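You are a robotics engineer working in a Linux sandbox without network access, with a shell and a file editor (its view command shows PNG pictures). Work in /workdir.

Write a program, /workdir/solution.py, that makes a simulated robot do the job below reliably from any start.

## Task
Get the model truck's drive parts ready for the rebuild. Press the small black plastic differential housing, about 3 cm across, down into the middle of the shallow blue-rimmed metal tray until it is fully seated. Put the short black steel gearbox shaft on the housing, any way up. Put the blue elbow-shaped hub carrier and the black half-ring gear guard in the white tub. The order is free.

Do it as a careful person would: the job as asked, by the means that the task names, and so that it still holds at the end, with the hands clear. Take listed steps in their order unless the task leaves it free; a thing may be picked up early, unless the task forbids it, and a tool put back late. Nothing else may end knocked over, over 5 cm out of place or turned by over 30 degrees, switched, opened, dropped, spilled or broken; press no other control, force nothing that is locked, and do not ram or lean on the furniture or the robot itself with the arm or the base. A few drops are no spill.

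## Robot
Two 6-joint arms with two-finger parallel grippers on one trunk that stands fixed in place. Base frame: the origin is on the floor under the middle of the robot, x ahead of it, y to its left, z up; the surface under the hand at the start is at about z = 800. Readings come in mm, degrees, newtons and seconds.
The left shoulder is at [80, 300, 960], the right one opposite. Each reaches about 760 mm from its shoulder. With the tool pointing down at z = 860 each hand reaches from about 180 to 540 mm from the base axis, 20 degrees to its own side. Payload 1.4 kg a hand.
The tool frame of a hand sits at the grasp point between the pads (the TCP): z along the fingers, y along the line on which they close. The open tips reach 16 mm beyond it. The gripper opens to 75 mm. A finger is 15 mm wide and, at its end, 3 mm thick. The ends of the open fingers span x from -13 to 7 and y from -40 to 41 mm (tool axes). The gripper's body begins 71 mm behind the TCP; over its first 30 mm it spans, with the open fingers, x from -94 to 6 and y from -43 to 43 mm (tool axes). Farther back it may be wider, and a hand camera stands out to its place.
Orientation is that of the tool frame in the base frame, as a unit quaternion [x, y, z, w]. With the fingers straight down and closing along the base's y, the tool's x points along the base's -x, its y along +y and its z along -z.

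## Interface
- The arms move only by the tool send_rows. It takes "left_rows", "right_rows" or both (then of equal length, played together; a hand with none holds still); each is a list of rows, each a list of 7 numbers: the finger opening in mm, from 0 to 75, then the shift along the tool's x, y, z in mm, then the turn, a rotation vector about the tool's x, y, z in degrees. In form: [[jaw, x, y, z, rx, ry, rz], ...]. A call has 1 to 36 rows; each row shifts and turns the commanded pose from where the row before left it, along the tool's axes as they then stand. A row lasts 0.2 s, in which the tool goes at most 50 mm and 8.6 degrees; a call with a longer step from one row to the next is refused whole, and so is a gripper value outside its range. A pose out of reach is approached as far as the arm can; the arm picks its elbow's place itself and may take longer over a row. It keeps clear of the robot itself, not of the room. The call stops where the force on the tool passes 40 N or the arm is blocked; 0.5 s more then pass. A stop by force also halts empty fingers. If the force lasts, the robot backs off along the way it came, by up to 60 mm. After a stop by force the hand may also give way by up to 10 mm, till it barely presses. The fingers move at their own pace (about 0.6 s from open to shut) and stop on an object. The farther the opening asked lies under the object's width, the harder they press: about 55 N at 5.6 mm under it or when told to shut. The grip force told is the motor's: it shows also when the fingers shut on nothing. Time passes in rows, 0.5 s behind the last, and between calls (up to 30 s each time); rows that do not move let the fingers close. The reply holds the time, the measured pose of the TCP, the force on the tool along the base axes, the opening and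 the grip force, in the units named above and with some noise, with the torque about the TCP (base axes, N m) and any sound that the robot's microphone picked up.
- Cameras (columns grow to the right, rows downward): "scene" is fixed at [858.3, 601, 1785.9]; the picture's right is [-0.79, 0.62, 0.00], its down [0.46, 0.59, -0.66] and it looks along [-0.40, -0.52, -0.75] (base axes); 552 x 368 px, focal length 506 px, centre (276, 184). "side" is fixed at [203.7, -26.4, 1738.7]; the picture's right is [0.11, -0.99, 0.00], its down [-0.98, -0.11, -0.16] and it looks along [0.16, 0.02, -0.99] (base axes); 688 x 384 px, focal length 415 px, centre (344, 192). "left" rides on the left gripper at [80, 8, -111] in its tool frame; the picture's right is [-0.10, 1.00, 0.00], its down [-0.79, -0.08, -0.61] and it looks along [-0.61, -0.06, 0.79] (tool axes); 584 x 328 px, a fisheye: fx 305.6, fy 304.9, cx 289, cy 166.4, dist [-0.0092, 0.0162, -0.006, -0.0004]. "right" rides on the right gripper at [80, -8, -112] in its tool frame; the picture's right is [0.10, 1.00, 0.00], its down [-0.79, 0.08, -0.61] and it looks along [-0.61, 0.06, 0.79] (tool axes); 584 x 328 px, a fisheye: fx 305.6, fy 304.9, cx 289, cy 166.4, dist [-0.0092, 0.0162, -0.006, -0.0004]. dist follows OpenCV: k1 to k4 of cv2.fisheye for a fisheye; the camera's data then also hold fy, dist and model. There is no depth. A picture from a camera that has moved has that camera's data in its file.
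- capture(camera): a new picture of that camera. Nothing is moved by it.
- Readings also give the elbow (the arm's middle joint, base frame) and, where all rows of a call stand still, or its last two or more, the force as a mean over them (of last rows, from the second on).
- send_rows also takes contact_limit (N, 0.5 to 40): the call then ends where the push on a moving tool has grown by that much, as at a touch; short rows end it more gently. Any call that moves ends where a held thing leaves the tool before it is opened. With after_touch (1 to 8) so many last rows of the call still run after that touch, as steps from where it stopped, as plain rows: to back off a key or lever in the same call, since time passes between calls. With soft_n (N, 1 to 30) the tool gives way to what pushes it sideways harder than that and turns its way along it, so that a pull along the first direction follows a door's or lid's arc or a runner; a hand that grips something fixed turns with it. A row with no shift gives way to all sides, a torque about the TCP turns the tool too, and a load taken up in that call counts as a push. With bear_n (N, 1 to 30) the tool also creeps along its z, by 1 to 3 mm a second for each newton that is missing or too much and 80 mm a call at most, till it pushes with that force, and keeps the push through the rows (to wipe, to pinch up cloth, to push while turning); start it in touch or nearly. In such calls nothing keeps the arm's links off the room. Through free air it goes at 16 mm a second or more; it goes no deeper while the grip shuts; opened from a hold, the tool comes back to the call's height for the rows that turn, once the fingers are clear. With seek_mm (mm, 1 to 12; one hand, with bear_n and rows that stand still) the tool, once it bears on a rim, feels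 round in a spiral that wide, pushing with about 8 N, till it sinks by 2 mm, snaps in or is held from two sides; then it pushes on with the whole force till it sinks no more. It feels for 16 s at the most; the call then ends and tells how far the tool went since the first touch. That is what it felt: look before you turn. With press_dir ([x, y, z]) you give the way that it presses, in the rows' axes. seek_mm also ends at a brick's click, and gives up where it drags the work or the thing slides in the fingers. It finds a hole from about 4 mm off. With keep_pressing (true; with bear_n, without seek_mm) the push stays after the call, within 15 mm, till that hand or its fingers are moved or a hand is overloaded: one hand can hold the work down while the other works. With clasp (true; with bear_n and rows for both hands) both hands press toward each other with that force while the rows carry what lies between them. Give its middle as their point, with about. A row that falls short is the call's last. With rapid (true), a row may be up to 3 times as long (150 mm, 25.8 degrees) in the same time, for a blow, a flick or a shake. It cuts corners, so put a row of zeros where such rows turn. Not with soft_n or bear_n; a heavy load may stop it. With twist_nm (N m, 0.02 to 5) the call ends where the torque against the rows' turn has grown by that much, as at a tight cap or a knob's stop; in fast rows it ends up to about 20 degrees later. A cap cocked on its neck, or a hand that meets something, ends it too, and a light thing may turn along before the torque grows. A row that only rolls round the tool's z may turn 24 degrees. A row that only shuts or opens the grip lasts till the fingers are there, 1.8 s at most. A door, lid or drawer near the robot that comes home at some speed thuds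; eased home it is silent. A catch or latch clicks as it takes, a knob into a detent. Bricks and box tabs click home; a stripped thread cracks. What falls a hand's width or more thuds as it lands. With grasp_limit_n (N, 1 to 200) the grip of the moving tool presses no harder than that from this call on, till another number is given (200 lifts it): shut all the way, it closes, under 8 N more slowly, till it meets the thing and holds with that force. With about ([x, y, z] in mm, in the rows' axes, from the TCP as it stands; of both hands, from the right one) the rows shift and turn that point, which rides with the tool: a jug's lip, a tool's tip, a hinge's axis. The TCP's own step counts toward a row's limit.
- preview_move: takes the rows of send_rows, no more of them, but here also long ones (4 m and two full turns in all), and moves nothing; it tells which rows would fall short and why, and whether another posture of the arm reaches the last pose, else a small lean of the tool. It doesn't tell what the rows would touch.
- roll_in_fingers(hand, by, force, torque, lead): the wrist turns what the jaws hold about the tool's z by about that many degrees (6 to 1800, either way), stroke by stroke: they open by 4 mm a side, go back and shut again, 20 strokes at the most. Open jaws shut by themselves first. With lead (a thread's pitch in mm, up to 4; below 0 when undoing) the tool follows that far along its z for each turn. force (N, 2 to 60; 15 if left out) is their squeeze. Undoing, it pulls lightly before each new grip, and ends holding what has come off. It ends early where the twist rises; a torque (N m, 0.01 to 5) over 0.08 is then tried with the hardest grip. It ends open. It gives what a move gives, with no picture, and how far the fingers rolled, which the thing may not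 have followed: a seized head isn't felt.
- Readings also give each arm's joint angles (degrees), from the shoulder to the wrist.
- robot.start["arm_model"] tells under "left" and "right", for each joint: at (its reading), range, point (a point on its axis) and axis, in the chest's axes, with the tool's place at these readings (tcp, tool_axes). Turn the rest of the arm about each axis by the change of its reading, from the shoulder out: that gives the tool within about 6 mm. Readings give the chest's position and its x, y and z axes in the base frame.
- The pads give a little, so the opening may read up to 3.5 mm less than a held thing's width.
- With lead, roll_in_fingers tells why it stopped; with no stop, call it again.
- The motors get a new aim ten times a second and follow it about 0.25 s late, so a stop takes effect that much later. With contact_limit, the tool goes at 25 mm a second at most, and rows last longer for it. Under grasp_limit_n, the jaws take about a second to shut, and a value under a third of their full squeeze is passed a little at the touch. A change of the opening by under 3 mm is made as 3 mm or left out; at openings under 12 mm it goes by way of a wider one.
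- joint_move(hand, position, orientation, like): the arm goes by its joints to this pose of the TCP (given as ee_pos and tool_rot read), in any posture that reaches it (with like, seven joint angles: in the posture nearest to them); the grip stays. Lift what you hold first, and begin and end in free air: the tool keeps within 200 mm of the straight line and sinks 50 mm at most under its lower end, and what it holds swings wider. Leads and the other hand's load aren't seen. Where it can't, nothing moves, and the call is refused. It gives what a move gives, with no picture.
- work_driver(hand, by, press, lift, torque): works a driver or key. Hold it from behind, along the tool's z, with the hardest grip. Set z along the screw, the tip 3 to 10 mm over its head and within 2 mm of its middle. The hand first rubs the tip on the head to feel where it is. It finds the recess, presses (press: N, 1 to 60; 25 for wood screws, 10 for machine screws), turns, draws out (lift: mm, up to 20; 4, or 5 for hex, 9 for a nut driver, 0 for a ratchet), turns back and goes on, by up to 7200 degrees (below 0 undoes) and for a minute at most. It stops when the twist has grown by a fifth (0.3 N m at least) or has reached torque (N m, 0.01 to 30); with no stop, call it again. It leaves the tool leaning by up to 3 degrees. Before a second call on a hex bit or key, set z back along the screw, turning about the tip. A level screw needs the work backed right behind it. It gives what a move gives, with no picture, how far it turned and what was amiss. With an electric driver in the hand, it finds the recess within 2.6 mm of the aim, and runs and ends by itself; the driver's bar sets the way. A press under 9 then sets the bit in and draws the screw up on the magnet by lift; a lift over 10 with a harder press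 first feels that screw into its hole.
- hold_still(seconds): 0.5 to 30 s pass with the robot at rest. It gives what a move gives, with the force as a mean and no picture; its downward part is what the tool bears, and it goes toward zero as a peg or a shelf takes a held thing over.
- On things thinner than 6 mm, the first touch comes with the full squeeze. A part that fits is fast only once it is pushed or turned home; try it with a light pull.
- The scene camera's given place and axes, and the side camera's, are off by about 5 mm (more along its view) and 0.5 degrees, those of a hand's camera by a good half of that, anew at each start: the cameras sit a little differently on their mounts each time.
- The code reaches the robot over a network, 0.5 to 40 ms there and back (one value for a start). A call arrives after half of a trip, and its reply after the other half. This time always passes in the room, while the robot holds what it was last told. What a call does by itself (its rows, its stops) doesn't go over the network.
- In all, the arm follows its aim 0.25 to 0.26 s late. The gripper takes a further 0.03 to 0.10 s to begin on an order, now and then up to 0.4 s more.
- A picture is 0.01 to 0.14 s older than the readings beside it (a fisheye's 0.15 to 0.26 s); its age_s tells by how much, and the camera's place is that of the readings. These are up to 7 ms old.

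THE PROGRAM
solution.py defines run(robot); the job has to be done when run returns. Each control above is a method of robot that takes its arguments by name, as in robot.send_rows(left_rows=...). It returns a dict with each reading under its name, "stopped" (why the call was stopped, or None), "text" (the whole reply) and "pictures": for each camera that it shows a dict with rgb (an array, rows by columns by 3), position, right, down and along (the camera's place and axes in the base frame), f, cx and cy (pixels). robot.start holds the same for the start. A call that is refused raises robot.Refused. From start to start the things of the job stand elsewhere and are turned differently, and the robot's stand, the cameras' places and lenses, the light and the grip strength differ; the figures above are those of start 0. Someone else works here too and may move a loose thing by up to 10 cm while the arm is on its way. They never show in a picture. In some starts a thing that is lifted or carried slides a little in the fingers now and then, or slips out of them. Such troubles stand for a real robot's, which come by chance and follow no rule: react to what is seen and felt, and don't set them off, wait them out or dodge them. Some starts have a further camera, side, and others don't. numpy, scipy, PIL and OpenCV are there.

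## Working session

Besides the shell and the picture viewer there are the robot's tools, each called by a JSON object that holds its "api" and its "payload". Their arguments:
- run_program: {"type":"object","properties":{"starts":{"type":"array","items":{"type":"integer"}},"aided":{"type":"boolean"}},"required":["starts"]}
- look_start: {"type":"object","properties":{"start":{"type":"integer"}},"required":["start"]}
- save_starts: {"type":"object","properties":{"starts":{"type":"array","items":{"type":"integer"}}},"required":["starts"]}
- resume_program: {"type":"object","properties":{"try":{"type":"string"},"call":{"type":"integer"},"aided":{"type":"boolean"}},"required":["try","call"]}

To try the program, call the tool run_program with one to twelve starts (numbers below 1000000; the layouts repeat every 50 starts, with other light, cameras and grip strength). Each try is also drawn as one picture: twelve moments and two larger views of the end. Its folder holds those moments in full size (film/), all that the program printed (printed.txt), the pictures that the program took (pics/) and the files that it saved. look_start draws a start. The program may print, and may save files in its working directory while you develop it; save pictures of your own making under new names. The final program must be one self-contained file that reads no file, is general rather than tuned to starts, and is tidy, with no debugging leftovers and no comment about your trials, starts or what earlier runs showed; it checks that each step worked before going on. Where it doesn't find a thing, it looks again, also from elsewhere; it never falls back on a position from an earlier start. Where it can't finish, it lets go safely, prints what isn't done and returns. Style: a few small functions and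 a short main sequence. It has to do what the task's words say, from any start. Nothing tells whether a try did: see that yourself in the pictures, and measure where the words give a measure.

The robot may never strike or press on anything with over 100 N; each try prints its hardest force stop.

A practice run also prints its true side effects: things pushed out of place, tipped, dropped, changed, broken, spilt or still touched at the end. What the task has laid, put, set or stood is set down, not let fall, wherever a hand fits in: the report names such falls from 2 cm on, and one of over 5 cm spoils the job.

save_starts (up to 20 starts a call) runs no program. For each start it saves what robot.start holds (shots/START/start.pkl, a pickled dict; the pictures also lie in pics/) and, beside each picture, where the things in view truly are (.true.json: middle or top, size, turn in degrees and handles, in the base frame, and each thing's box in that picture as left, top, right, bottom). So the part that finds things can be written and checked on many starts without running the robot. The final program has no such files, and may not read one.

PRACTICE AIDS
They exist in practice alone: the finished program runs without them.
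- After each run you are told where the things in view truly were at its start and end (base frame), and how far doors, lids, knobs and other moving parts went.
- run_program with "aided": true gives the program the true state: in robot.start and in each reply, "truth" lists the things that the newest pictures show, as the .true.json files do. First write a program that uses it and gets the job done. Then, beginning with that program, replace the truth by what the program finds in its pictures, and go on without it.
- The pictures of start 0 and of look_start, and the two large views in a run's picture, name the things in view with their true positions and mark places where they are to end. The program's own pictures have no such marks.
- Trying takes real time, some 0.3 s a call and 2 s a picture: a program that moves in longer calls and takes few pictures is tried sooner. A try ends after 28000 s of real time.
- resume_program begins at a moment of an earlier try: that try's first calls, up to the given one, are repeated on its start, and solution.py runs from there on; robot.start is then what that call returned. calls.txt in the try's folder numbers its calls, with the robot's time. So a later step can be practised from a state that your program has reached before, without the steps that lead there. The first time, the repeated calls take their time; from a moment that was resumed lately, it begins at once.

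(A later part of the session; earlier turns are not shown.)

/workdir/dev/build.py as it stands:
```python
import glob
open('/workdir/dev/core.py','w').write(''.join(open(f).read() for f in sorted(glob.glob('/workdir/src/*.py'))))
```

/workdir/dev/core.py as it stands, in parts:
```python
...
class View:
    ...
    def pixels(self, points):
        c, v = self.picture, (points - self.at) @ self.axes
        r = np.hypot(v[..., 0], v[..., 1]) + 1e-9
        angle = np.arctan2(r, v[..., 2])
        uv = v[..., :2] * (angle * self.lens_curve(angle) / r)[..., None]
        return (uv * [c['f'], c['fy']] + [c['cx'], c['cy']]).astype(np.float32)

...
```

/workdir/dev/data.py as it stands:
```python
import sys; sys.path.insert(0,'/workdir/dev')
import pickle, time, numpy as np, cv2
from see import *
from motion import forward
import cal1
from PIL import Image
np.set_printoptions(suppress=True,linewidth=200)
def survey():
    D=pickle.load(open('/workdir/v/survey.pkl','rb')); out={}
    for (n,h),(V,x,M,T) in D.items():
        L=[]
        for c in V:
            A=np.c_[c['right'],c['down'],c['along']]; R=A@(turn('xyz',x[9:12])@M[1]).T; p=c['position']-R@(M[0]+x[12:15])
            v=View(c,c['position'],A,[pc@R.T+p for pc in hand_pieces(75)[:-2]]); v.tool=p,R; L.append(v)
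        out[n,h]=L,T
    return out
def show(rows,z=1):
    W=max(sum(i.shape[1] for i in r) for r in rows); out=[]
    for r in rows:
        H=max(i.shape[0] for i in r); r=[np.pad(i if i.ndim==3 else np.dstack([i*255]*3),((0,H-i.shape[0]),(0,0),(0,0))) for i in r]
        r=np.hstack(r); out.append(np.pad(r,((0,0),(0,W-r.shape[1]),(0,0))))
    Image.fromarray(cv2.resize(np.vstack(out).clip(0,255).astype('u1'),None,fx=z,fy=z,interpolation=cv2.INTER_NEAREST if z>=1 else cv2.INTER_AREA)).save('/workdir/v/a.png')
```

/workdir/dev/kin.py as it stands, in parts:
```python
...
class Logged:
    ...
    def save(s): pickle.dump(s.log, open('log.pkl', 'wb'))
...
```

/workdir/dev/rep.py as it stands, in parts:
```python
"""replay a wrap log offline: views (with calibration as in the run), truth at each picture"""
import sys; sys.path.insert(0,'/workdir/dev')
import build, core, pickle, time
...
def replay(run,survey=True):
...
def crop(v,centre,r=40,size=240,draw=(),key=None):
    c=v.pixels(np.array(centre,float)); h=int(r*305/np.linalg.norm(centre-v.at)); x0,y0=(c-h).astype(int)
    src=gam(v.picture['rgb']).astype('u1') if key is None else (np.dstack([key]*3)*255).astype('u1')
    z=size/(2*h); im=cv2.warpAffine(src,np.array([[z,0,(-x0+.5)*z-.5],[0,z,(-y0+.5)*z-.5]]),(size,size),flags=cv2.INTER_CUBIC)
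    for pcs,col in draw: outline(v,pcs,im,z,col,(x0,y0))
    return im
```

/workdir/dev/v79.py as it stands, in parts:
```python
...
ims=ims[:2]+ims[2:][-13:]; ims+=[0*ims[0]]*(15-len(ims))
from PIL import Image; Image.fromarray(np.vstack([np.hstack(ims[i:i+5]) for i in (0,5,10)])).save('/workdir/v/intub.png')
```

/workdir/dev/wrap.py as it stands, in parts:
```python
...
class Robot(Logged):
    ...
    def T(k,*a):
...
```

{"api": "run_program", "payload": {"starts": [64,66,67,68,69,70,71,73,74,75], "aided": true}}

```text
start 64: the program ran to its end; ended at 463 s after 189 calls; force stops 0; side effects: none; picture: runs/058_start64/film.png
truly, at the start (base frame, mm): differential housing middle [394.0, 20.0, 806.0], turned 1.0 degrees; blue parts tray top [556.0, -88.0, 802.0], turned -102.0 degrees; gearbox shaft middle [389.0, -216.0, 805.0], turned -87.0 degrees; blue hub carrier middle [334.0, -6.0, 808.0], turned 84.0 degrees; screw tub middle [530.0, -200.0, 834.0], turned -90.0 degrees; gear guard middle [616.0, 40.0, 810.0], turned 82.0 degrees; front right wheel hub middle [567.0, 359.0, 854.0], turned to 0.0 degrees (shut 0.0, open 360.0); 8 mm socket screw middle [565.0, 274.0, 804.0], turned -90.0 degrees; swollen battery pack middle [575.0, -350.0, 815.0], turned -85.0 degrees; wire offcut middle [580.0, 215.0, 804.0], turned -90.0 degrees; outer pack socket middle [626.0, 258.0, 806.0], turned -16.0 degrees; black battery lead middle [643.0, 336.0, 852.0]; red battery lead middle [649.0, 334.0, 853.0]; black power lead middle [644.0, 434.0, 873.0]; red power lead middle [649.0, 427.0, 877.0]; blue parts tray middle [559.0, -87.0, 806.0], turned -82.0 degrees
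truly, at the end (base frame, mm): differential housing middle [554.0, -89.0, 808.0], turned 39.0 degrees; blue parts tray top [554.0, -88.0, 802.0], turned -102.0 degrees; gearbox shaft middle [557.0, -88.0, 819.0], turned -121.0 degrees; blue hub carrier middle [523.0, -189.0, 817.0], turned 58.0 degrees; screw tub middle [530.0, -201.0, 834.0], turned -90.0 degrees; gear guard middle [551.0, -211.0, 813.0], turned -50.0 degrees; front right wheel hub middle [567.0, 359.0, 854.0], turned to 0.0 degrees (shut 0.0, open 360.0); swollen battery pack middle [575.0, -350.0, 815.0], turned -85.0 degrees; black power lead middle [644.0, 434.0, 873.0]; front outer door latch middle [642.0, 447.0, 869.0], turned to 0.0 degrees (shut 0.0, open 90.0); red power lead middle [649.0, 427.0, 877.0]; black battery lead middle [643.0, 336.0, 852.0]; wire offcut middle [580.0, 215.0, 804.0], turned -90.0 degrees; outer battery door middle [616.0, 507.0, 818.0], turned to 90.0 degrees (shut 0.0, open 90.0); red battery lead middle [649.0, 334.0, 853.0]; red power lead middle [657.0, 456.0, 884.0]
truly, parts that move: front right wheel hub turns from 0 (shut) to 360 (open) degrees: 0 at the start, 0 to 0 on the way, 0 at the end; front outer door latch turns from 0 (shut) to 90 (open) degrees: 0 at the start, 0 to 0 on the way, 0 at the end; steering wheel turns from -35 (shut) to 35 (open) degrees: -0 at the start, -0 to -0 on the way, -0 at the end; transmitter power switch slides from 0 (shut) to 8 (open) mm: 0 at the start, 0 to 0 on the way, 0 at the end; outer battery door turns from 0 (shut) to 90 (open) degrees: 90 at the start, 90 to 90 on the way, 90 at the end; throttle trigger slides from 0 (shut) to 12 (open) mm: -0 at the start, -0 to -0 on the way, -0 at the end

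start 66: the program ran to its end; ended at 433 s after 182 calls; force stops 0; side effects: none; picture: runs/058_start66/film.png
truly, at the start (base frame, mm): differential housing middle [308.0, 239.0, 806.0], turned 14.0 degrees; blue parts tray top [496.0, 80.0, 802.0], turned 59.0 degrees; gearbox shaft middle [426.0, 18.0, 805.0], turned -167.0 degrees; blue hub carrier middle [309.0, -32.0, 808.0], turned 5.0 degrees; screw tub middle [526.0, -45.0, 834.0], turned -99.0 degrees; gear guard middle [466.0, 179.0, 810.0], turned -147.0 degrees; swollen battery pack middle [525.0, -250.0, 815.0], turned -85.0 degrees; wire offcut middle [530.0, 315.0, 804.0], turned -90.0 degrees; wire offcut middle [570.0, 296.0, 804.0], turned -90.0 degrees; front right wheel hub middle [517.0, 459.0, 854.0], turned to 0.0 degrees (shut 0.0, open 360.0); outer pack socket middle [576.0, 358.0, 806.0], turned -16.0 degrees; black battery lead middle [593.0, 436.0, 852.0]; red battery lead middle [599.0, 434.0, 853.0]; blue parts tray middle [492.0, 80.0, 806.0], turned 79.0 degrees; open tin of tip tinner middle [645.0, -265.0, 805.0], turned -90.0 degrees; wide wedge shim middle [631.0, 393.0, 804.0], turned -90.0 degrees
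truly, at the end (base frame, mm): differential housing middle [495.0, 80.0, 808.0], turned 27.0 degrees; blue parts tray top [495.0, 80.0, 802.0], turned 59.0 degrees; gearbox shaft middle [498.0, 78.0, 819.0], turned -134.0 degrees; blue hub carrier middle [523.0, -38.0, 822.0], turned -49.0 degrees; screw tub middle [525.0, -47.0, 834.0], turned -100.0 degrees; gear guard middle [544.0, -46.0, 813.0], turned -149.0 degrees; front right wheel hub middle [517.0, 459.0, 854.0], turned to 0.0 degrees (shut 0.0, open 360.0); 8 mm socket screw middle [515.0, 374.0, 804.0], turned -90.0 degrees; wire offcut middle [530.0, 315.0, 804.0], turned -90.0 degrees; swollen battery pack middle [525.0, -250.0, 815.0], turned -85.0 degrees; black battery lead middle [593.0, 436.0, 852.0]; outer pack socket middle [576.0, 358.0, 806.0], turned -16.0 degrees; red battery lead middle [599.0, 434.0, 853.0]; wire offcut middle [570.0, 296.0, 804.0], turned -90.0 degrees; black power lead middle [594.0, 534.0, 873.0]; red power lead middle [599.0, 527.0, 877.0]
truly, parts that move: front right wheel hub turns from 0 (shut) to 360 (open) degrees: 0 at the start, 0 to 0 on the way, 0 at the end; steering wheel turns from -35 (shut) to 35 (open) degrees: -0 at the start, -0 to -0 on the way, -0 at the end; transmitter power switch slides from 0 (shut) to 8 (open) mm: 0 at the start, 0 to 0 on the way, 0 at the end; throttle trigger slides from 0 (shut) to 12 (open) mm: -0 at the start, -0 to -0 on the way, -0 at the end; front outer door latch turns from 0 (shut) to 90 (open) degrees: 0 at the start, 0 to 0 on the way, 0 at the end

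start 67: the program ran to its end; ended at 500 s after 214 calls; force stops 0; side effects: none; picture: runs/058_start67/film.png
truly, at the start (base frame, mm): differential housing middle [361.0, 111.0, 806.0], turned -178.0 degrees; blue parts tray top [551.0, -3.0, 802.0], turned -110.0 degrees; gearbox shaft middle [324.0, 5.0, 805.0], turned 52.0 degrees; blue hub carrier middle [266.0, -77.0, 808.0], turned 121.0 degrees; screw tub middle [540.0, -141.0, 834.0], turned 76.0 degrees; gear guard middle [531.0, 143.0, 810.0], turned -43.0 degrees; swollen battery pack middle [575.0, -300.0, 815.0], turned -85.0 degrees; wire offcut middle [580.0, 265.0, 804.0], turned -90.0 degrees; front right wheel hub middle [567.0, 409.0, 854.0], turned to 0.0 degrees (shut 0.0, open 360.0); outer pack socket middle [626.0, 308.0, 806.0], turned -16.0 degrees; wire offcut middle [620.0, 246.0, 804.0], turned -90.0 degrees; black battery lead middle [643.0, 386.0, 852.0]; red battery lead middle [649.0, 384.0, 853.0]; wire offcut middle [562.0, 511.0, 804.0], turned -90.0 degrees; slanted shim middle [675.0, 360.0, 804.0], turned -108.0 degrees; black power lead middle [644.0, 484.0, 873.0]
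truly, at the end (base frame, mm): differential housing middle [549.0, -2.0, 808.0], turned -154.0 degrees; blue parts tray top [550.0, -3.0, 802.0], turned -110.0 degrees; gearbox shaft middle [545.0, -2.0, 819.0], turned 49.0 degrees; blue hub carrier middle [530.0, -137.0, 819.0], turned 98.0 degrees; screw tub middle [541.0, -142.0, 834.0], turned 76.0 degrees; gear guard middle [560.0, -155.0, 813.0], turned -59.0 degrees; swollen battery pack middle [575.0, -300.0, 815.0], turned -85.0 degrees; wire offcut middle [580.0, 265.0, 804.0], turned -90.0 degrees; black battery lead middle [643.0, 386.0, 852.0]; red battery lead middle [649.0, 384.0, 853.0]; black power lead middle [644.0, 484.0, 873.0]; outer pack socket middle [626.0, 308.0, 806.0], turned -16.0 degrees; red power lead middle [649.0, 477.0, 877.0]; wire offcut middle [620.0, 246.0, 804.0], turned -90.0 degrees; outer battery door middle [616.0, 557.0, 818.0], turned to 90.0 degrees (shut 0.0, open 90.0); red power lead middle [657.0, 506.0, 884.0]
truly, parts that move: front right wheel hub turns from 0 (shut) to 360 (open) degrees: 0 at the start, 0 to 0 on the way, 0 at the end; steering wheel turns from -35 (shut) to 35 (open) degrees: -0 at the start, -0 to -0 on the way, -0 at the end; transmitter power switch slides from 0 (shut) to 8 (open) mm: 0 at the start, 0 to 0 on the way, 0 at the end; outer battery door turns from 0 (shut) to 90 (open) degrees: 90 at the start, 90 to 90 on the way, 90 at the end; throttle trigger slides from 0 (shut) to 12 (open) mm: -0 at the start, -0 to -0 on the way, -0 at the end

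start 68: the program ran to its end; ended at 530 s after 214 calls; force stops 0; side effects: none; picture: runs/058_start68/film.png
truly, at the start (base frame, mm): differential housing middle [357.0, 112.0, 806.0], turned 117.0 degrees; blue parts tray top [597.0, -19.0, 802.0], turned -111.0 degrees; gearbox shaft middle [469.0, -135.0, 805.0], turned 38.0 degrees; blue hub carrier middle [414.0, -72.0, 808.0], turned 64.0 degrees; screw tub middle [596.0, -139.0, 834.0], turned -166.0 degrees; gear guard middle [676.0, 174.0, 810.0], turned -157.0 degrees; 8 mm socket screw middle [615.0, 324.0, 804.0], turned -90.0 degrees; swollen battery pack middle [625.0, -300.0, 815.0], turned -85.0 degrees; front right wheel hub middle [617.0, 409.0, 854.0], turned to 0.0 degrees (shut 0.0, open 360.0); wire offcut middle [630.0, 265.0, 804.0], turned -90.0 degrees; wire offcut middle [670.0, 246.0, 804.0], turned -90.0 degrees; outer pack socket middle [676.0, 308.0, 806.0], turned -16.0 degrees; black battery lead middle [693.0, 386.0, 852.0]; wire offcut middle [612.0, 511.0, 804.0], turned -90.0 degrees; red battery lead middle [699.0, 384.0, 853.0]; slanted shim middle [725.0, 360.0, 804.0], turned -108.0 degrees
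truly, at the end (base frame, mm): differential housing middle [600.0, -19.0, 808.0], turned 33.0 degrees; blue parts tray top [597.0, -19.0, 802.0], turned -111.0 degrees; gearbox shaft middle [603.0, -19.0, 819.0], turned -127.0 degrees; blue hub carrier middle [608.0, -128.0, 812.0], turned 32.0 degrees; screw tub middle [594.0, -137.0, 834.0], turned -165.0 degrees; gear guard middle [576.0, -124.0, 813.0], turned 86.0 degrees; front right wheel hub middle [617.0, 409.0, 854.0], turned to 0.0 degrees (shut 0.0, open 360.0); swollen battery pack middle [625.0, -300.0, 815.0], turned -85.0 degrees; wire offcut middle [630.0, 265.0, 804.0], turned -90.0 degrees; black battery lead middle [693.0, 386.0, 852.0]; outer pack socket middle [676.0, 308.0, 806.0], turned -16.0 degrees; red battery lead middle [699.0, 384.0, 853.0]; black power lead middle [694.0, 484.0, 873.0]; red power lead middle [699.0, 477.0, 877.0]; front outer door latch middle [692.0, 497.0, 869.0], turned to 0.0 degrees (shut 0.0, open 90.0); wire offcut middle [670.0, 246.0, 804.0], turned -90.0 degrees
truly, parts that move: front right wheel hub turns from 0 (shut) to 360 (open) degrees: 0 at the start, 0 to 0 on the way, 0 at the end; steering wheel turns from -35 (shut) to 35 (open) degrees: -0 at the start, -0 to -0 on the way, -0 at the end; transmitter power switch slides from 0 (shut) to 8 (open) mm: 0 at the start, 0 to 0 on the way, 0 at the end; front outer door latch turns from 0 (shut) to 90 (open) degrees: 0 at the start, 0 to 0 on the way, 0 at the end; outer battery door turns from 0 (shut) to 90 (open) degrees: 90 at the start, 90 to 90 on the way, 90 at the end; throttle trigger slides from 0 (shut) to 12 (open) mm: -0 at the start, -0 to -0 on the way, -0 at the end

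start 69: the program ran to its end; ended at 832 s after 336 calls; force stops 0; side effects: tray blue was pushed out of place; picture: runs/058_start69/film.png
truly, at the start (base frame, mm): differential housing middle [468.0, 155.0, 806.0], turned 41.0 degrees; blue parts tray top [582.0, -6.0, 802.0], turned 15.0 degrees; gearbox shaft middle [312.0, -87.0, 805.0], turned -33.0 degrees; blue hub carrier middle [427.0, -128.0, 808.0], turned -98.0 degrees; screw tub middle [560.0, -139.0, 834.0], turned -150.0 degrees; gear guard middle [608.0, 148.0, 810.0], turned -34.0 degrees; 8 mm socket screw middle [565.0, 324.0, 804.0], turned -90.0 degrees; swollen battery pack middle [575.0, -300.0, 815.0], turned -85.0 degrees; wire offcut middle [580.0, 265.0, 804.0], turned -90.0 degrees; front right wheel hub middle [567.0, 409.0, 854.0], turned to 0.0 degrees (shut 0.0, open 360.0); outer pack socket middle [626.0, 308.0, 806.0], turned -16.0 degrees; wire offcut middle [620.0, 246.0, 804.0], turned -90.0 degrees; balance plug middle [608.0, 438.0, 847.0], turned -90.0 degrees; black battery lead middle [643.0, 386.0, 852.0]; red battery lead middle [649.0, 384.0, 853.0]; wire offcut middle [562.0, 511.0, 804.0], turned -90.0 degrees
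truly, at the end (base frame, mm): differential housing middle [510.0, 4.0, 808.0], turned 61.0 degrees; blue parts tray top [517.0, 1.0, 802.0], turned -30.0 degrees; gearbox shaft middle [312.0, -87.0, 805.0], turned -33.0 degrees; blue hub carrier middle [565.0, -119.0, 812.0], turned -115.0 degrees; screw tub middle [560.0, -139.0, 834.0], turned -150.0 degrees; gear guard middle [574.0, -154.0, 813.0], turned -65.0 degrees; front right wheel hub middle [567.0, 409.0, 854.0], turned to 0.0 degrees (shut 0.0, open 360.0); swollen battery pack middle [575.0, -300.0, 815.0], turned -85.0 degrees; wire offcut middle [562.0, 511.0, 804.0], turned -90.0 degrees; balance plug middle [608.0, 438.0, 847.0], turned -90.0 degrees; wire offcut middle [580.0, 265.0, 804.0], turned -90.0 degrees; 12 mm socket screw middle [562.0, 567.0, 804.0], turned -90.0 degrees; black battery lead middle [643.0, 386.0, 852.0]; red battery lead middle [649.0, 384.0, 853.0]; black power lead middle [644.0, 484.0, 873.0]; bullet connector middle [602.0, 575.0, 859.0], turned -90.0 degrees
truly, parts that move: front right wheel hub turns from 0 (shut) to 360 (open) degrees: 0 at the start, 0 to 0 on the way, 0 at the end; steering wheel turns from -35 (shut) to 35 (open) degrees: -0 at the start, -0 to -0 on the way, -0 at the end; transmitter power switch slides from 0 (shut) to 8 (open) mm: 0 at the start, 0 to 0 on the way, 0 at the end; front outer door latch turns from 0 (shut) to 90 (open) degrees: 0 at the start, 0 to 0 on the way, 0 at the end; outer battery door turns from 0 (shut) to 90 (open) degrees: 90 at the start, 90 to 90 on the way, 90 at the end; throttle trigger slides from 0 (shut) to 12 (open) mm: -0 at the start, -0 to -0 on the way, -0 at the end

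start 70: the program ran to its end; ended at 405 s after 170 calls; force stops 0; side effects: none; picture: runs/058_start70/film.png
truly, at the start (base frame, mm): differential housing middle [429.0, 96.0, 806.0], turned 109.0 degrees; blue parts tray top [483.0, -17.0, 802.0], turned -32.0 degrees; gearbox shaft middle [378.0, -172.0, 805.0], turned -131.0 degrees; blue hub carrier middle [327.0, 50.0, 808.0], turned -99.0 degrees; screw tub middle [503.0, -153.0, 834.0], turned 88.0 degrees; gear guard middle [539.0, 90.0, 810.0], turned 57.0 degrees; 8 mm socket screw middle [515.0, 324.0, 804.0], turned -90.0 degrees; swollen battery pack middle [525.0, -300.0, 815.0], turned -85.0 degrees; wire offcut middle [530.0, 265.0, 804.0], turned -90.0 degrees; front right wheel hub middle [517.0, 409.0, 854.0], turned to 0.0 degrees (shut 0.0, open 360.0); outer pack socket middle [576.0, 308.0, 806.0], turned -16.0 degrees; wire offcut middle [570.0, 246.0, 804.0], turned -90.0 degrees; black battery lead middle [593.0, 386.0, 852.0]; red battery lead middle [599.0, 384.0, 853.0]; slanted shim middle [625.0, 360.0, 804.0], turned -108.0 degrees; wide wedge shim middle [631.0, 343.0, 804.0], turned -90.0 degrees
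truly, at the end (base frame, mm): differential housing middle [484.0, -17.0, 808.0], turned 107.0 degrees; blue parts tray top [483.0, -16.0, 802.0], turned -32.0 degrees; gearbox shaft middle [485.0, -14.0, 819.0], turned -53.0 degrees; blue hub carrier middle [488.0, -150.0, 813.0], turned 170.0 degrees; screw tub middle [503.0, -153.0, 834.0], turned 88.0 degrees; gear guard middle [521.0, -140.0, 813.0], turned 102.0 degrees; front right wheel hub middle [517.0, 409.0, 854.0], turned to 0.0 degrees (shut 0.0, open 360.0); swollen battery pack middle [525.0, -300.0, 815.0], turned -85.0 degrees; wire offcut middle [530.0, 265.0, 804.0], turned -90.0 degrees; black battery lead middle [593.0, 386.0, 852.0]; red battery lead middle [599.0, 384.0, 853.0]; black power lead middle [594.0, 484.0, 873.0]; red power lead middle [599.0, 477.0, 877.0]; outer pack socket middle [576.0, 308.0, 806.0], turned -16.0 degrees; red power lead middle [607.0, 506.0, 884.0]; wire offcut middle [570.0, 246.0, 804.0], turned -90.0 degrees
truly, parts that move: front right wheel hub turns from 0 (shut) to 360 (open) degrees: 0 at the start, 0 to 0 on the way, 0 at the end; steering wheel turns from -35 (shut) to 35 (open) degrees: -0 at the start, -0 to -0 on the way, -0 at the end; transmitter power switch slides from 0 (shut) to 8 (open) mm: 0 at the start, 0 to 0 on the way, 0 at the end; outer battery door turns from 0 (shut) to 90 (open) degrees: 90 at the start, 90 to 90 on the way, 90 at the end; throttle trigger slides from 0 (shut) to 12 (open) mm: -0 at the start, -0 to -0 on the way, -0 at the end

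start 71: the program ran to its end; ended at 496 s after 199 calls; force stops 0; side effects: none; picture: runs/058_start71/film.png
truly, at the start (base frame, mm): differential housing middle [457.0, 139.0, 806.0], turned -74.0 degrees; blue parts tray top [491.0, 13.0, 802.0], turned -16.0 degrees; gearbox shaft middle [376.0, -148.0, 805.0], turned 149.0 degrees; blue hub carrier middle [252.0, 81.0, 808.0], turned -158.0 degrees; screw tub middle [506.0, -87.0, 834.0], turned -88.0 degrees; gear guard middle [579.0, 215.0, 810.0], turned 143.0 degrees; swollen battery pack middle [525.0, -250.0, 815.0], turned -85.0 degrees; wire offcut middle [530.0, 315.0, 804.0], turned -90.0 degrees; wire offcut middle [570.0, 296.0, 804.0], turned -90.0 degrees; front right wheel hub middle [517.0, 459.0, 854.0], turned to 0.0 degrees (shut 0.0, open 360.0); outer pack socket middle [576.0, 358.0, 806.0], turned -16.0 degrees; black battery lead middle [593.0, 436.0, 852.0]; red battery lead middle [599.0, 434.0, 853.0]; open tin of tip tinner middle [645.0, -265.0, 805.0], turned -90.0 degrees; wide wedge shim middle [631.0, 393.0, 804.0], turned -90.0 degrees; slanted shim middle [625.0, 410.0, 804.0], turned -108.0 degrees
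truly, at the end (base frame, mm): differential housing middle [491.0, 15.0, 808.0], turned 140.0 degrees; blue parts tray top [491.0, 13.0, 802.0], turned -16.0 degrees; gearbox shaft middle [492.0, 23.0, 820.0], turned -27.0 degrees; blue hub carrier middle [499.0, -85.0, 814.0], turned 98.0 degrees; screw tub middle [506.0, -87.0, 834.0], turned -88.0 degrees; gear guard middle [530.0, -90.0, 813.0], turned 65.0 degrees; front right wheel hub middle [517.0, 459.0, 854.0], turned to 0.0 degrees (shut 0.0, open 360.0); wire offcut middle [530.0, 315.0, 804.0], turned -90.0 degrees; swollen battery pack middle [525.0, -250.0, 815.0], turned -85.0 degrees; black battery lead middle [593.0, 436.0, 852.0]; outer pack socket middle [576.0, 358.0, 806.0], turned -16.0 degrees; red battery lead middle [599.0, 434.0, 853.0]; wire offcut middle [570.0, 296.0, 804.0], turned -90.0 degrees; black power lead middle [594.0, 534.0, 873.0]; red power lead middle [599.0, 527.0, 877.0]; front outer door latch middle [592.0, 547.0, 869.0], turned to 0.0 degrees (shut 0.0, open 90.0)
truly, parts that move: front right wheel hub turns from 0 (shut) to 360 (open) degrees: 0 at the start, 0 to 0 on the way, 0 at the end; steering wheel turns from -35 (shut) to 35 (open) degrees: -0 at the start, -0 to -0 on the way, -0 at the end; transmitter power switch slides from 0 (shut) to 8 (open) mm: 0 at the start, 0 to 0 on the way, 0 at the end; throttle trigger slides from 0 (shut) to 12 (open) mm: -0 at the start, -0 to -0 on the way, -0 at the end; front outer door latch turns from 0 (shut) to 90 (open) degrees: 0 at the start, 0 to 0 on the way, 0 at the end

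start 73: the program ran to its end; ended at 459 s after 198 calls; force stops 0; side effects: none; picture: runs/058_start73/film.png
truly, at the start (base frame, mm): differential housing middle [267.0, 35.0, 806.0], turned 21.0 degrees; blue parts tray top [540.0, -2.0, 802.0], turned -122.0 degrees; gearbox shaft middle [430.0, -85.0, 805.0], turned -33.0 degrees; blue hub carrier middle [265.0, -41.0, 808.0], turned 44.0 degrees; screw tub middle [479.0, -186.0, 834.0], turned -166.0 degrees; gear guard middle [508.0, 122.0, 810.0], turned 145.0 degrees; front right wheel hub middle [517.0, 359.0, 854.0], turned to 0.0 degrees (shut 0.0, open 360.0); 8 mm socket screw middle [515.0, 274.0, 804.0], turned -90.0 degrees; swollen battery pack middle [525.0, -350.0, 815.0], turned -85.0 degrees; wire offcut middle [530.0, 215.0, 804.0], turned -90.0 degrees; outer pack socket middle [576.0, 258.0, 806.0], turned -16.0 degrees; black battery lead middle [593.0, 336.0, 852.0]; red battery lead middle [599.0, 334.0, 853.0]; wire offcut middle [570.0, 196.0, 804.0], turned -90.0 degrees; wire offcut middle [512.0, 461.0, 804.0], turned -90.0 degrees; black power lead middle [594.0, 434.0, 873.0]
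truly, at the end (base frame, mm): differential housing middle [542.0, -2.0, 808.0], turned -157.0 degrees; blue parts tray top [540.0, -2.0, 802.0], turned -122.0 degrees; gearbox shaft middle [540.0, -2.0, 820.0], turned 37.0 degrees; blue hub carrier middle [472.0, -196.0, 813.0], turned 43.0 degrees; screw tub middle [479.0, -186.0, 834.0], turned -166.0 degrees; gear guard middle [487.0, -171.0, 813.0], turned 131.0 degrees; front right wheel hub middle [517.0, 359.0, 854.0], turned to 0.0 degrees (shut 0.0, open 360.0); swollen battery pack middle [525.0, -350.0, 815.0], turned -85.0 degrees; 8 mm socket screw middle [515.0, 274.0, 804.0], turned -90.0 degrees; black power lead middle [594.0, 434.0, 873.0]; red power lead middle [599.0, 427.0, 877.0]; black battery lead middle [593.0, 336.0, 852.0]; outer battery door middle [566.0, 507.0, 818.0], turned to 90.0 degrees (shut 0.0, open 90.0); red battery lead middle [599.0, 334.0, 853.0]; red power lead middle [607.0, 456.0, 884.0]; black power lead middle [603.0, 466.0, 876.0]
truly, parts that move: front right wheel hub turns from 0 (shut) to 360 (open) degrees: 0 at the start, 0 to 0 on the way, 0 at the end; steering wheel turns from -35 (shut) to 35 (open) degrees: -0 at the start, -0 to -0 on the way, -0 at the end; transmitter power switch slides from 0 (shut) to 8 (open) mm: 0 at the start, 0 to 0 on the way, 0 at the end; outer battery door turns from 0 (shut) to 90 (open) degrees: 90 at the start, 90 to 90 on the way, 90 at the end; front outer door latch turns from 0 (shut) to 90 (open) degrees: 0 at the start, 0 to 0 on the way, 0 at the end; throttle trigger slides from 0 (shut) to 12 (open) mm: -0 at the start, -0 to -0 on the way, -0 at the end

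start 74: the program ran to its end; ended at 467 s after 192 calls; force stops 0; side effects: none; picture: runs/058_start74/film.png
truly, at the start (base frame, mm): differential housing middle [435.0, 11.0, 806.0], turned -37.0 degrees; blue parts tray top [578.0, 23.0, 802.0], turned 55.0 degrees; gearbox shaft middle [291.0, -68.0, 805.0], turned 155.0 degrees; blue hub carrier middle [347.0, -29.0, 808.0], turned 100.0 degrees; screw tub middle [565.0, -147.0, 834.0], turned 177.0 degrees; gear guard middle [511.0, 161.0, 810.0], turned -62.0 degrees; 8 mm socket screw middle [565.0, 324.0, 804.0], turned -90.0 degrees; swollen battery pack middle [575.0, -300.0, 815.0], turned -85.0 degrees; front right wheel hub middle [567.0, 409.0, 854.0], turned to 0.0 degrees (shut 0.0, open 360.0); wire offcut middle [580.0, 265.0, 804.0], turned -90.0 degrees; outer pack socket middle [626.0, 308.0, 806.0], turned -16.0 degrees; wire offcut middle [620.0, 246.0, 804.0], turned -90.0 degrees; balance plug middle [608.0, 438.0, 847.0], turned -90.0 degrees; black battery lead middle [643.0, 386.0, 852.0]; red battery lead middle [649.0, 384.0, 853.0]; wire offcut middle [562.0, 511.0, 804.0], turned -90.0 degrees
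truly, at the end (base frame, mm): differential housing middle [580.0, 20.0, 808.0], turned 21.0 degrees; blue parts tray top [579.0, 22.0, 802.0], turned 55.0 degrees; gearbox shaft middle [582.0, 19.0, 819.0], turned -142.0 degrees; blue hub carrier middle [552.0, -156.0, 812.0], turned 26.0 degrees; screw tub middle [564.0, -147.0, 834.0], turned 177.0 degrees; gear guard middle [587.0, -139.0, 813.0], turned -29.0 degrees; front right wheel hub middle [567.0, 409.0, 854.0], turned to 0.0 degrees (shut 0.0, open 360.0); swollen battery pack middle [575.0, -300.0, 815.0], turned -85.0 degrees; balance plug middle [608.0, 438.0, 847.0], turned -90.0 degrees; wire offcut middle [580.0, 265.0, 804.0], turned -90.0 degrees; black battery lead middle [643.0, 386.0, 852.0]; red battery lead middle [649.0, 384.0, 853.0]; black power lead middle [644.0, 484.0, 873.0]; outer pack socket middle [626.0, 308.0, 806.0], turned -16.0 degrees; red power lead middle [649.0, 477.0, 877.0]; front outer door latch middle [642.0, 497.0, 869.0], turned to 0.0 degrees (shut 0.0, open 90.0)
truly, parts that move: front right wheel hub turns from 0 (shut) to 360 (open) degrees: 0 at the start, 0 to 0 on the way, 0 at the end; steering wheel turns from -35 (shut) to 35 (open) degrees: -0 at the start, -0 to -0 on the way, -0 at the end; transmitter power switch slides from 0 (shut) to 8 (open) mm: 0 at the start, 0 to 0 on the way, 0 at the end; front outer door latch turns from 0 (shut) to 90 (open) degrees: 0 at the start, 0 to 0 on the way, 0 at the end; outer battery door turns from 0 (shut) to 90 (open) degrees: 90 at the start, 90 to 90 on the way, 90 at the end; throttle trigger slides from 0 (shut) to 12 (open) mm: -0 at the start, -0 to -0 on the way, -0 at the end

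start 75: the program ran to its end; ended at 612 s after 240 calls; force stops 0; side effects: none; picture: runs/058_start75/film.png
truly, at the start (base frame, mm): differential housing middle [352.0, 171.0, 806.0], turned 137.0 degrees; blue parts tray top [615.0, 69.0, 802.0], turned 102.0 degrees; gearbox shaft middle [403.0, 101.0, 805.0], turned 76.0 degrees; blue hub carrier middle [358.0, -42.0, 808.0], turned 56.0 degrees; screw tub middle [571.0, -91.0, 834.0], turned -109.0 degrees; gear guard middle [621.0, 195.0, 810.0], turned 175.0 degrees; swollen battery pack middle [575.0, -250.0, 815.0], turned -85.0 degrees; wire offcut middle [580.0, 315.0, 804.0], turned -90.0 degrees; front right wheel hub middle [567.0, 459.0, 854.0], turned to 0.0 degrees (shut 0.0, open 360.0); wire offcut middle [620.0, 296.0, 804.0], turned -90.0 degrees; outer pack socket middle [626.0, 358.0, 806.0], turned -16.0 degrees; black battery lead middle [643.0, 436.0, 852.0]; red battery lead middle [649.0, 434.0, 853.0]; slanted shim middle [675.0, 410.0, 804.0], turned -108.0 degrees; wide wedge shim middle [681.0, 393.0, 804.0], turned -90.0 degrees; open tin of tip tinner middle [695.0, -265.0, 805.0], turned -90.0 degrees
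truly, at the end (base frame, mm): differential housing middle [616.0, 70.0, 808.0], turned -134.0 degrees; blue parts tray top [616.0, 69.0, 802.0], turned 102.0 degrees; gearbox shaft middle [610.0, 70.0, 819.0], turned 64.0 degrees; blue hub carrier middle [588.0, -114.0, 812.0], turned -35.0 degrees; screw tub middle [571.0, -91.0, 834.0], turned -109.0 degrees; gear guard middle [559.0, -74.0, 813.0], turned 113.0 degrees; front right wheel hub middle [567.0, 459.0, 854.0], turned to 0.0 degrees (shut 0.0, open 360.0); wire offcut middle [580.0, 315.0, 804.0], turned -90.0 degrees; swollen battery pack middle [575.0, -250.0, 815.0], turned -85.0 degrees; black battery lead middle [643.0, 436.0, 852.0]; outer pack socket middle [626.0, 358.0, 806.0], turned -16.0 degrees; red battery lead middle [649.0, 434.0, 853.0]; wire offcut middle [620.0, 296.0, 804.0], turned -90.0 degrees; black power lead middle [644.0, 534.0, 873.0]; red power lead middle [649.0, 527.0, 877.0]; front outer door latch middle [642.0, 547.0, 869.0], turned to 0.0 degrees (shut 0.0, open 90.0)
truly, parts that move: front right wheel hub turns from 0 (shut) to 360 (open) degrees: 0 at the start, 0 to 0 on the way, 0 at the end; steering wheel turns from -35 (shut) to 35 (open) degrees: -0 at the start, -0 to -0 on the way, -0 at the end; transmitter power switch slides from 0 (shut) to 8 (open) mm: 0 at the start, 0 to 0 on the way, 0 at the end; throttle trigger slides from 0 (shut) to 12 (open) mm: -0 at the start, -0 to -0 on the way, -0 at the end; front outer door latch turns from 0 (shut) to 90 (open) degrees: 0 at the start, 0 to 0 on the way, 0 at the end
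```

```bash
cd /workdir; python dev/brief.py 058 | cut -c1-900
```

```text
058_start64: | b39>b69 g | b95>b58 g | b81>b48 c | b51>b43 P12 h(1.0,0.2,2) | b115>b42 s(2.9,0.6,11) seat0.48 t462
058_start66: BAD(c56 guard 1.33) <the guard is not where it was> | b81>b37 g | b106>b46 c | b122>b48 P18 h(0.5,-0.9,2) | b76>b64 s(3.5,-1.7,12) seat0.44 t433
058_start67: | b60>b67 g | b85>b49 g | b109>b35 c | b116>b36 P10 h(-0.6,-1.3,2) | b84>b76 s- | b99>b44 s(3.9,0.6,11) seat0.38 t499
058_start68: | b40>b104 g | b69>b38 g | b98>b42 c | b89>b41 P8 h(-1.1,2.8,2) | b73>b77 s- | b103 BAD(c197 tray 1.00)>b33 s(3.0,-0.1,11) seat0.37 t529
058_start69: | b38>b96 g | b78>b44 g | b96>b54 c | b108 <left arm: the housing has slipped out> RESCUE | b51 <left arm: the housing has slipped out> <cannot see the housing> <cannot see the housing> <cannot see the housing> <The housing is NOT in its place.> <The shaft is NOT in its place.> t831
058_start70: | b44>b84 g | b68>b63 c | b57>b69 P12 h(1.4,-0.3,2) | b108>b50 s(3.2,-0.2,11) seat0.37 t405
058_start71: | b42>b40 g | b72>b46 c | b76>b48 P15 h(-0.6,1.9,2) | b98>b69 s- | b70>b34 s(7.8,-2.4,3) seat0.35 t495
058_start73: | b44>b103 g | b102>b74 c | b81>b69 h- | b96>b43 P10 h(-1.1,1.7,2) | b50>b48 s(1.8,0.0,13) seat0.35 t459
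058_start74: | b70>b90 g | b71>b40 g | b88>b46 c | b79>b45 P8 h(-1.1,-2.0,2) | b96>b33 s(2.2,-0.9,11) seat0.46 t466
058_start75: | b47>b89 g | b68>b37 g | b109 <right arm: the carrier has shifted in the fingers> <right arm: the carrier has slipped out> 0 | b57 <right arm: the carrier has slipped out> 0 | b62>b43 c | b115>b37 P8 h(1.0,-0.2,2) | b106>b44 s(6.0,-0.9,10) seat0.36 t612
```

```bash
cd /workdir && awk '/PLAN housing/{f=1} f' runs/058_start69/trace.txt | cut -c1-170 | head -34; echo; tail -22 runs/058_start71/trace.txt | cut -c1-150; cat > dev/v58.py <<'E'
import sys; sys.path.insert(0,'/workdir/dev')
from rep import *
ims=[]
for run,lo,hi,n in (('058_start69',40,62,10),('058_start71',-6,None,5)):
    arms,V,notes=replay(run); row=[]
    for i,v in list(enumerate(V))[lo:hi]:
        c=v.T['tray'][:3]+[0,0,6]; u=v.pixels(c)
        if 30<u[0]<554 and 30<u[1]<298 and np.linalg.norm(v.at-c)<330:
            im=crop(v,c,55,200); cv2.putText(im,str(i),(3,14),0,.5,(255,255,0)); row.append(im)
    ims+=(row+[np.zeros((200,200,3),'u1')]*n)[:n] if n==10 else row[-5:]
from PIL import Image; Image.fromarray(np.vstack([np.hstack(ims[i:i+5]) for i in (0,5,10)])).save('/workdir/v/intub.png')
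E
python dev/v58.py
```

```text
c124 p37 PLAN housing 4.4 left [ 4.   1.5  4.5  0.  14.3] 40 tray [  0.   0.   2. 280.]
c128 p38  refit housing s 0.13 err [-1.9  0.5 -0.1  1.1] tilt 0
c130 p39  refit housing s 0.13 err [-1.6  0.3 -0.2  0.8] tilt 0
c132 p40  refit housing s 0.13 err [-1.3  0.3 -0.3  0.7] tilt 0
c134 p41  refit housing s 0.14 err [-1.   0.2 -0.5  0.7] tilt 0
c135 p41  land [0.3 0.3 0.8]
c136 p41  gripped b108 14.7 [0.3 1.5] [ 0.1 -0.4 -0.5  1.2] tilt 3
c137 p41  lifted 13.6 [ 0.4  0.7 -6.4 -2.6] tilt 17
c137 p41 PLAN housing 2.9 left [ 4.3  1.5  6.   0.  14.7] 40 tray [  0.   0.   2. 280.]
  ! 138 stopped in row 19 (left hand): the held thing left the tool; the commanded pose is now the measured one stopped in row 19 (left hand): the held thing left the too
left arm: the housing has slipped out
c144 p43 search housing 0.16 [588.4   9.5 800.  407.1 246.   -0. ] err [ -7.6   6.5  -2.  109.1] tilt 180
c144 p43 PLAN housing 53.2 left [  0.5  -0.8   7.5 270.   30.8] 40 -26
c147 p44  refit tray s 0.13 err [-1.4  1.7 -0.2  0.5] tilt 0
c149 p45  refit tray s 0.13 err [-0.9  1.2 -0.7  1.3] tilt 0
c151 p46  refit tray s 0.12 err [-0.5  0.9 -1.1  1.7] tilt 0
c153 p47  refit tray s 0.13 err [-0.1  0.5 -1.5  1.7] tilt 0
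c154 p47  land [-0.4  0.4 -0. ]
c155 p47  gripped b51 2.2 [-0.6  0.9] [  8.5 -23.1 -10.5 118.4] tilt 116
left arm: the housing has slipped out
c161 p49 search housing 0.30 None 
c166 p51 search housing 0.30 None 
c178 p57 search housing 0.30 None 
c191 p63 search housing 0.30 None 
c203 p69 search housing 0.30 None 
c216 p75 search housing 0.30 None 
cannot see the housing
c220 p77 search housing 0.30 None 
c225 p79 search housing 0.30 None 
c237 p85 search housing 0.30 None 
c250 p91 search housing 0.30 None 
c262 p97 search housing 0.30 None 
c275 p103 search housing 0.30 None 
cannot see the housing

c176 p53  gripped b70 8.5 [0.9 0.3] [ 1.5 -0.5 -0.1  0.7] tilt 0
c177 p53  lifted 8.5 [ 0.5 -0.5 -1.8  0.8] tilt 0
c177 p53 PLAN shaft 9.4 left [-7.1  0.   5.3  0.   8.8] 10 housing [  4.   -0.5  12.5 180. ]
c180 p54  refit tray s 0.19 err [-1.1  1.2  2.9 -0.6] tilt 0
c182 p55  refit tray s 0.18 err [-1.1  1.2  3.1 -0.7] tilt 0
c184 p56  refit tray s 0.17 err [-1.   1.3  3.2 -0.6] tilt 0
c186 p57  refit tray s 0.17 err [-1.   1.3  3.2 -0.7] tilt 0
c187 p57  land [-3.3  1.9 -2.7]
c189 p57  land [0.1 0.4 1.2]
c189 p57  placed b34 8.5 [-0.   0.6  1.1  0.6] tilt 1
c191 p57  released shaft rel [  7.8  -2.4   3.  176. ] tilt 45.0
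c198 p59  refit tray s 0.15 err [-2.4 -0.1  3.2 -0.5] tilt 0
c198 p59  refit tray s 0.17 err [-2.   0.4  3.3  0. ] tilt 0
c198 p59  refit tray s 0.17 err [-1.6  0.6  3.2 -0. ] tilt 0
c198 p59  refit tray s 0.13 err [-3.5 -1.4  3.1 -0.7] tilt 0
c198 p59  refit tray s 0.13 err [-3.3 -0.9  3.  -0.6] tilt 0
c198 p59  shaft seat 0.35 beside 0.52 [  6.  14. 120.] true [ -1.1  10.1   5.  -73. ]
The carrier is in its place.
The guard is in its place.
The housing is in its place.
The shaft is in its place.
calls 199 pics 60 t 495.9 real 906
```

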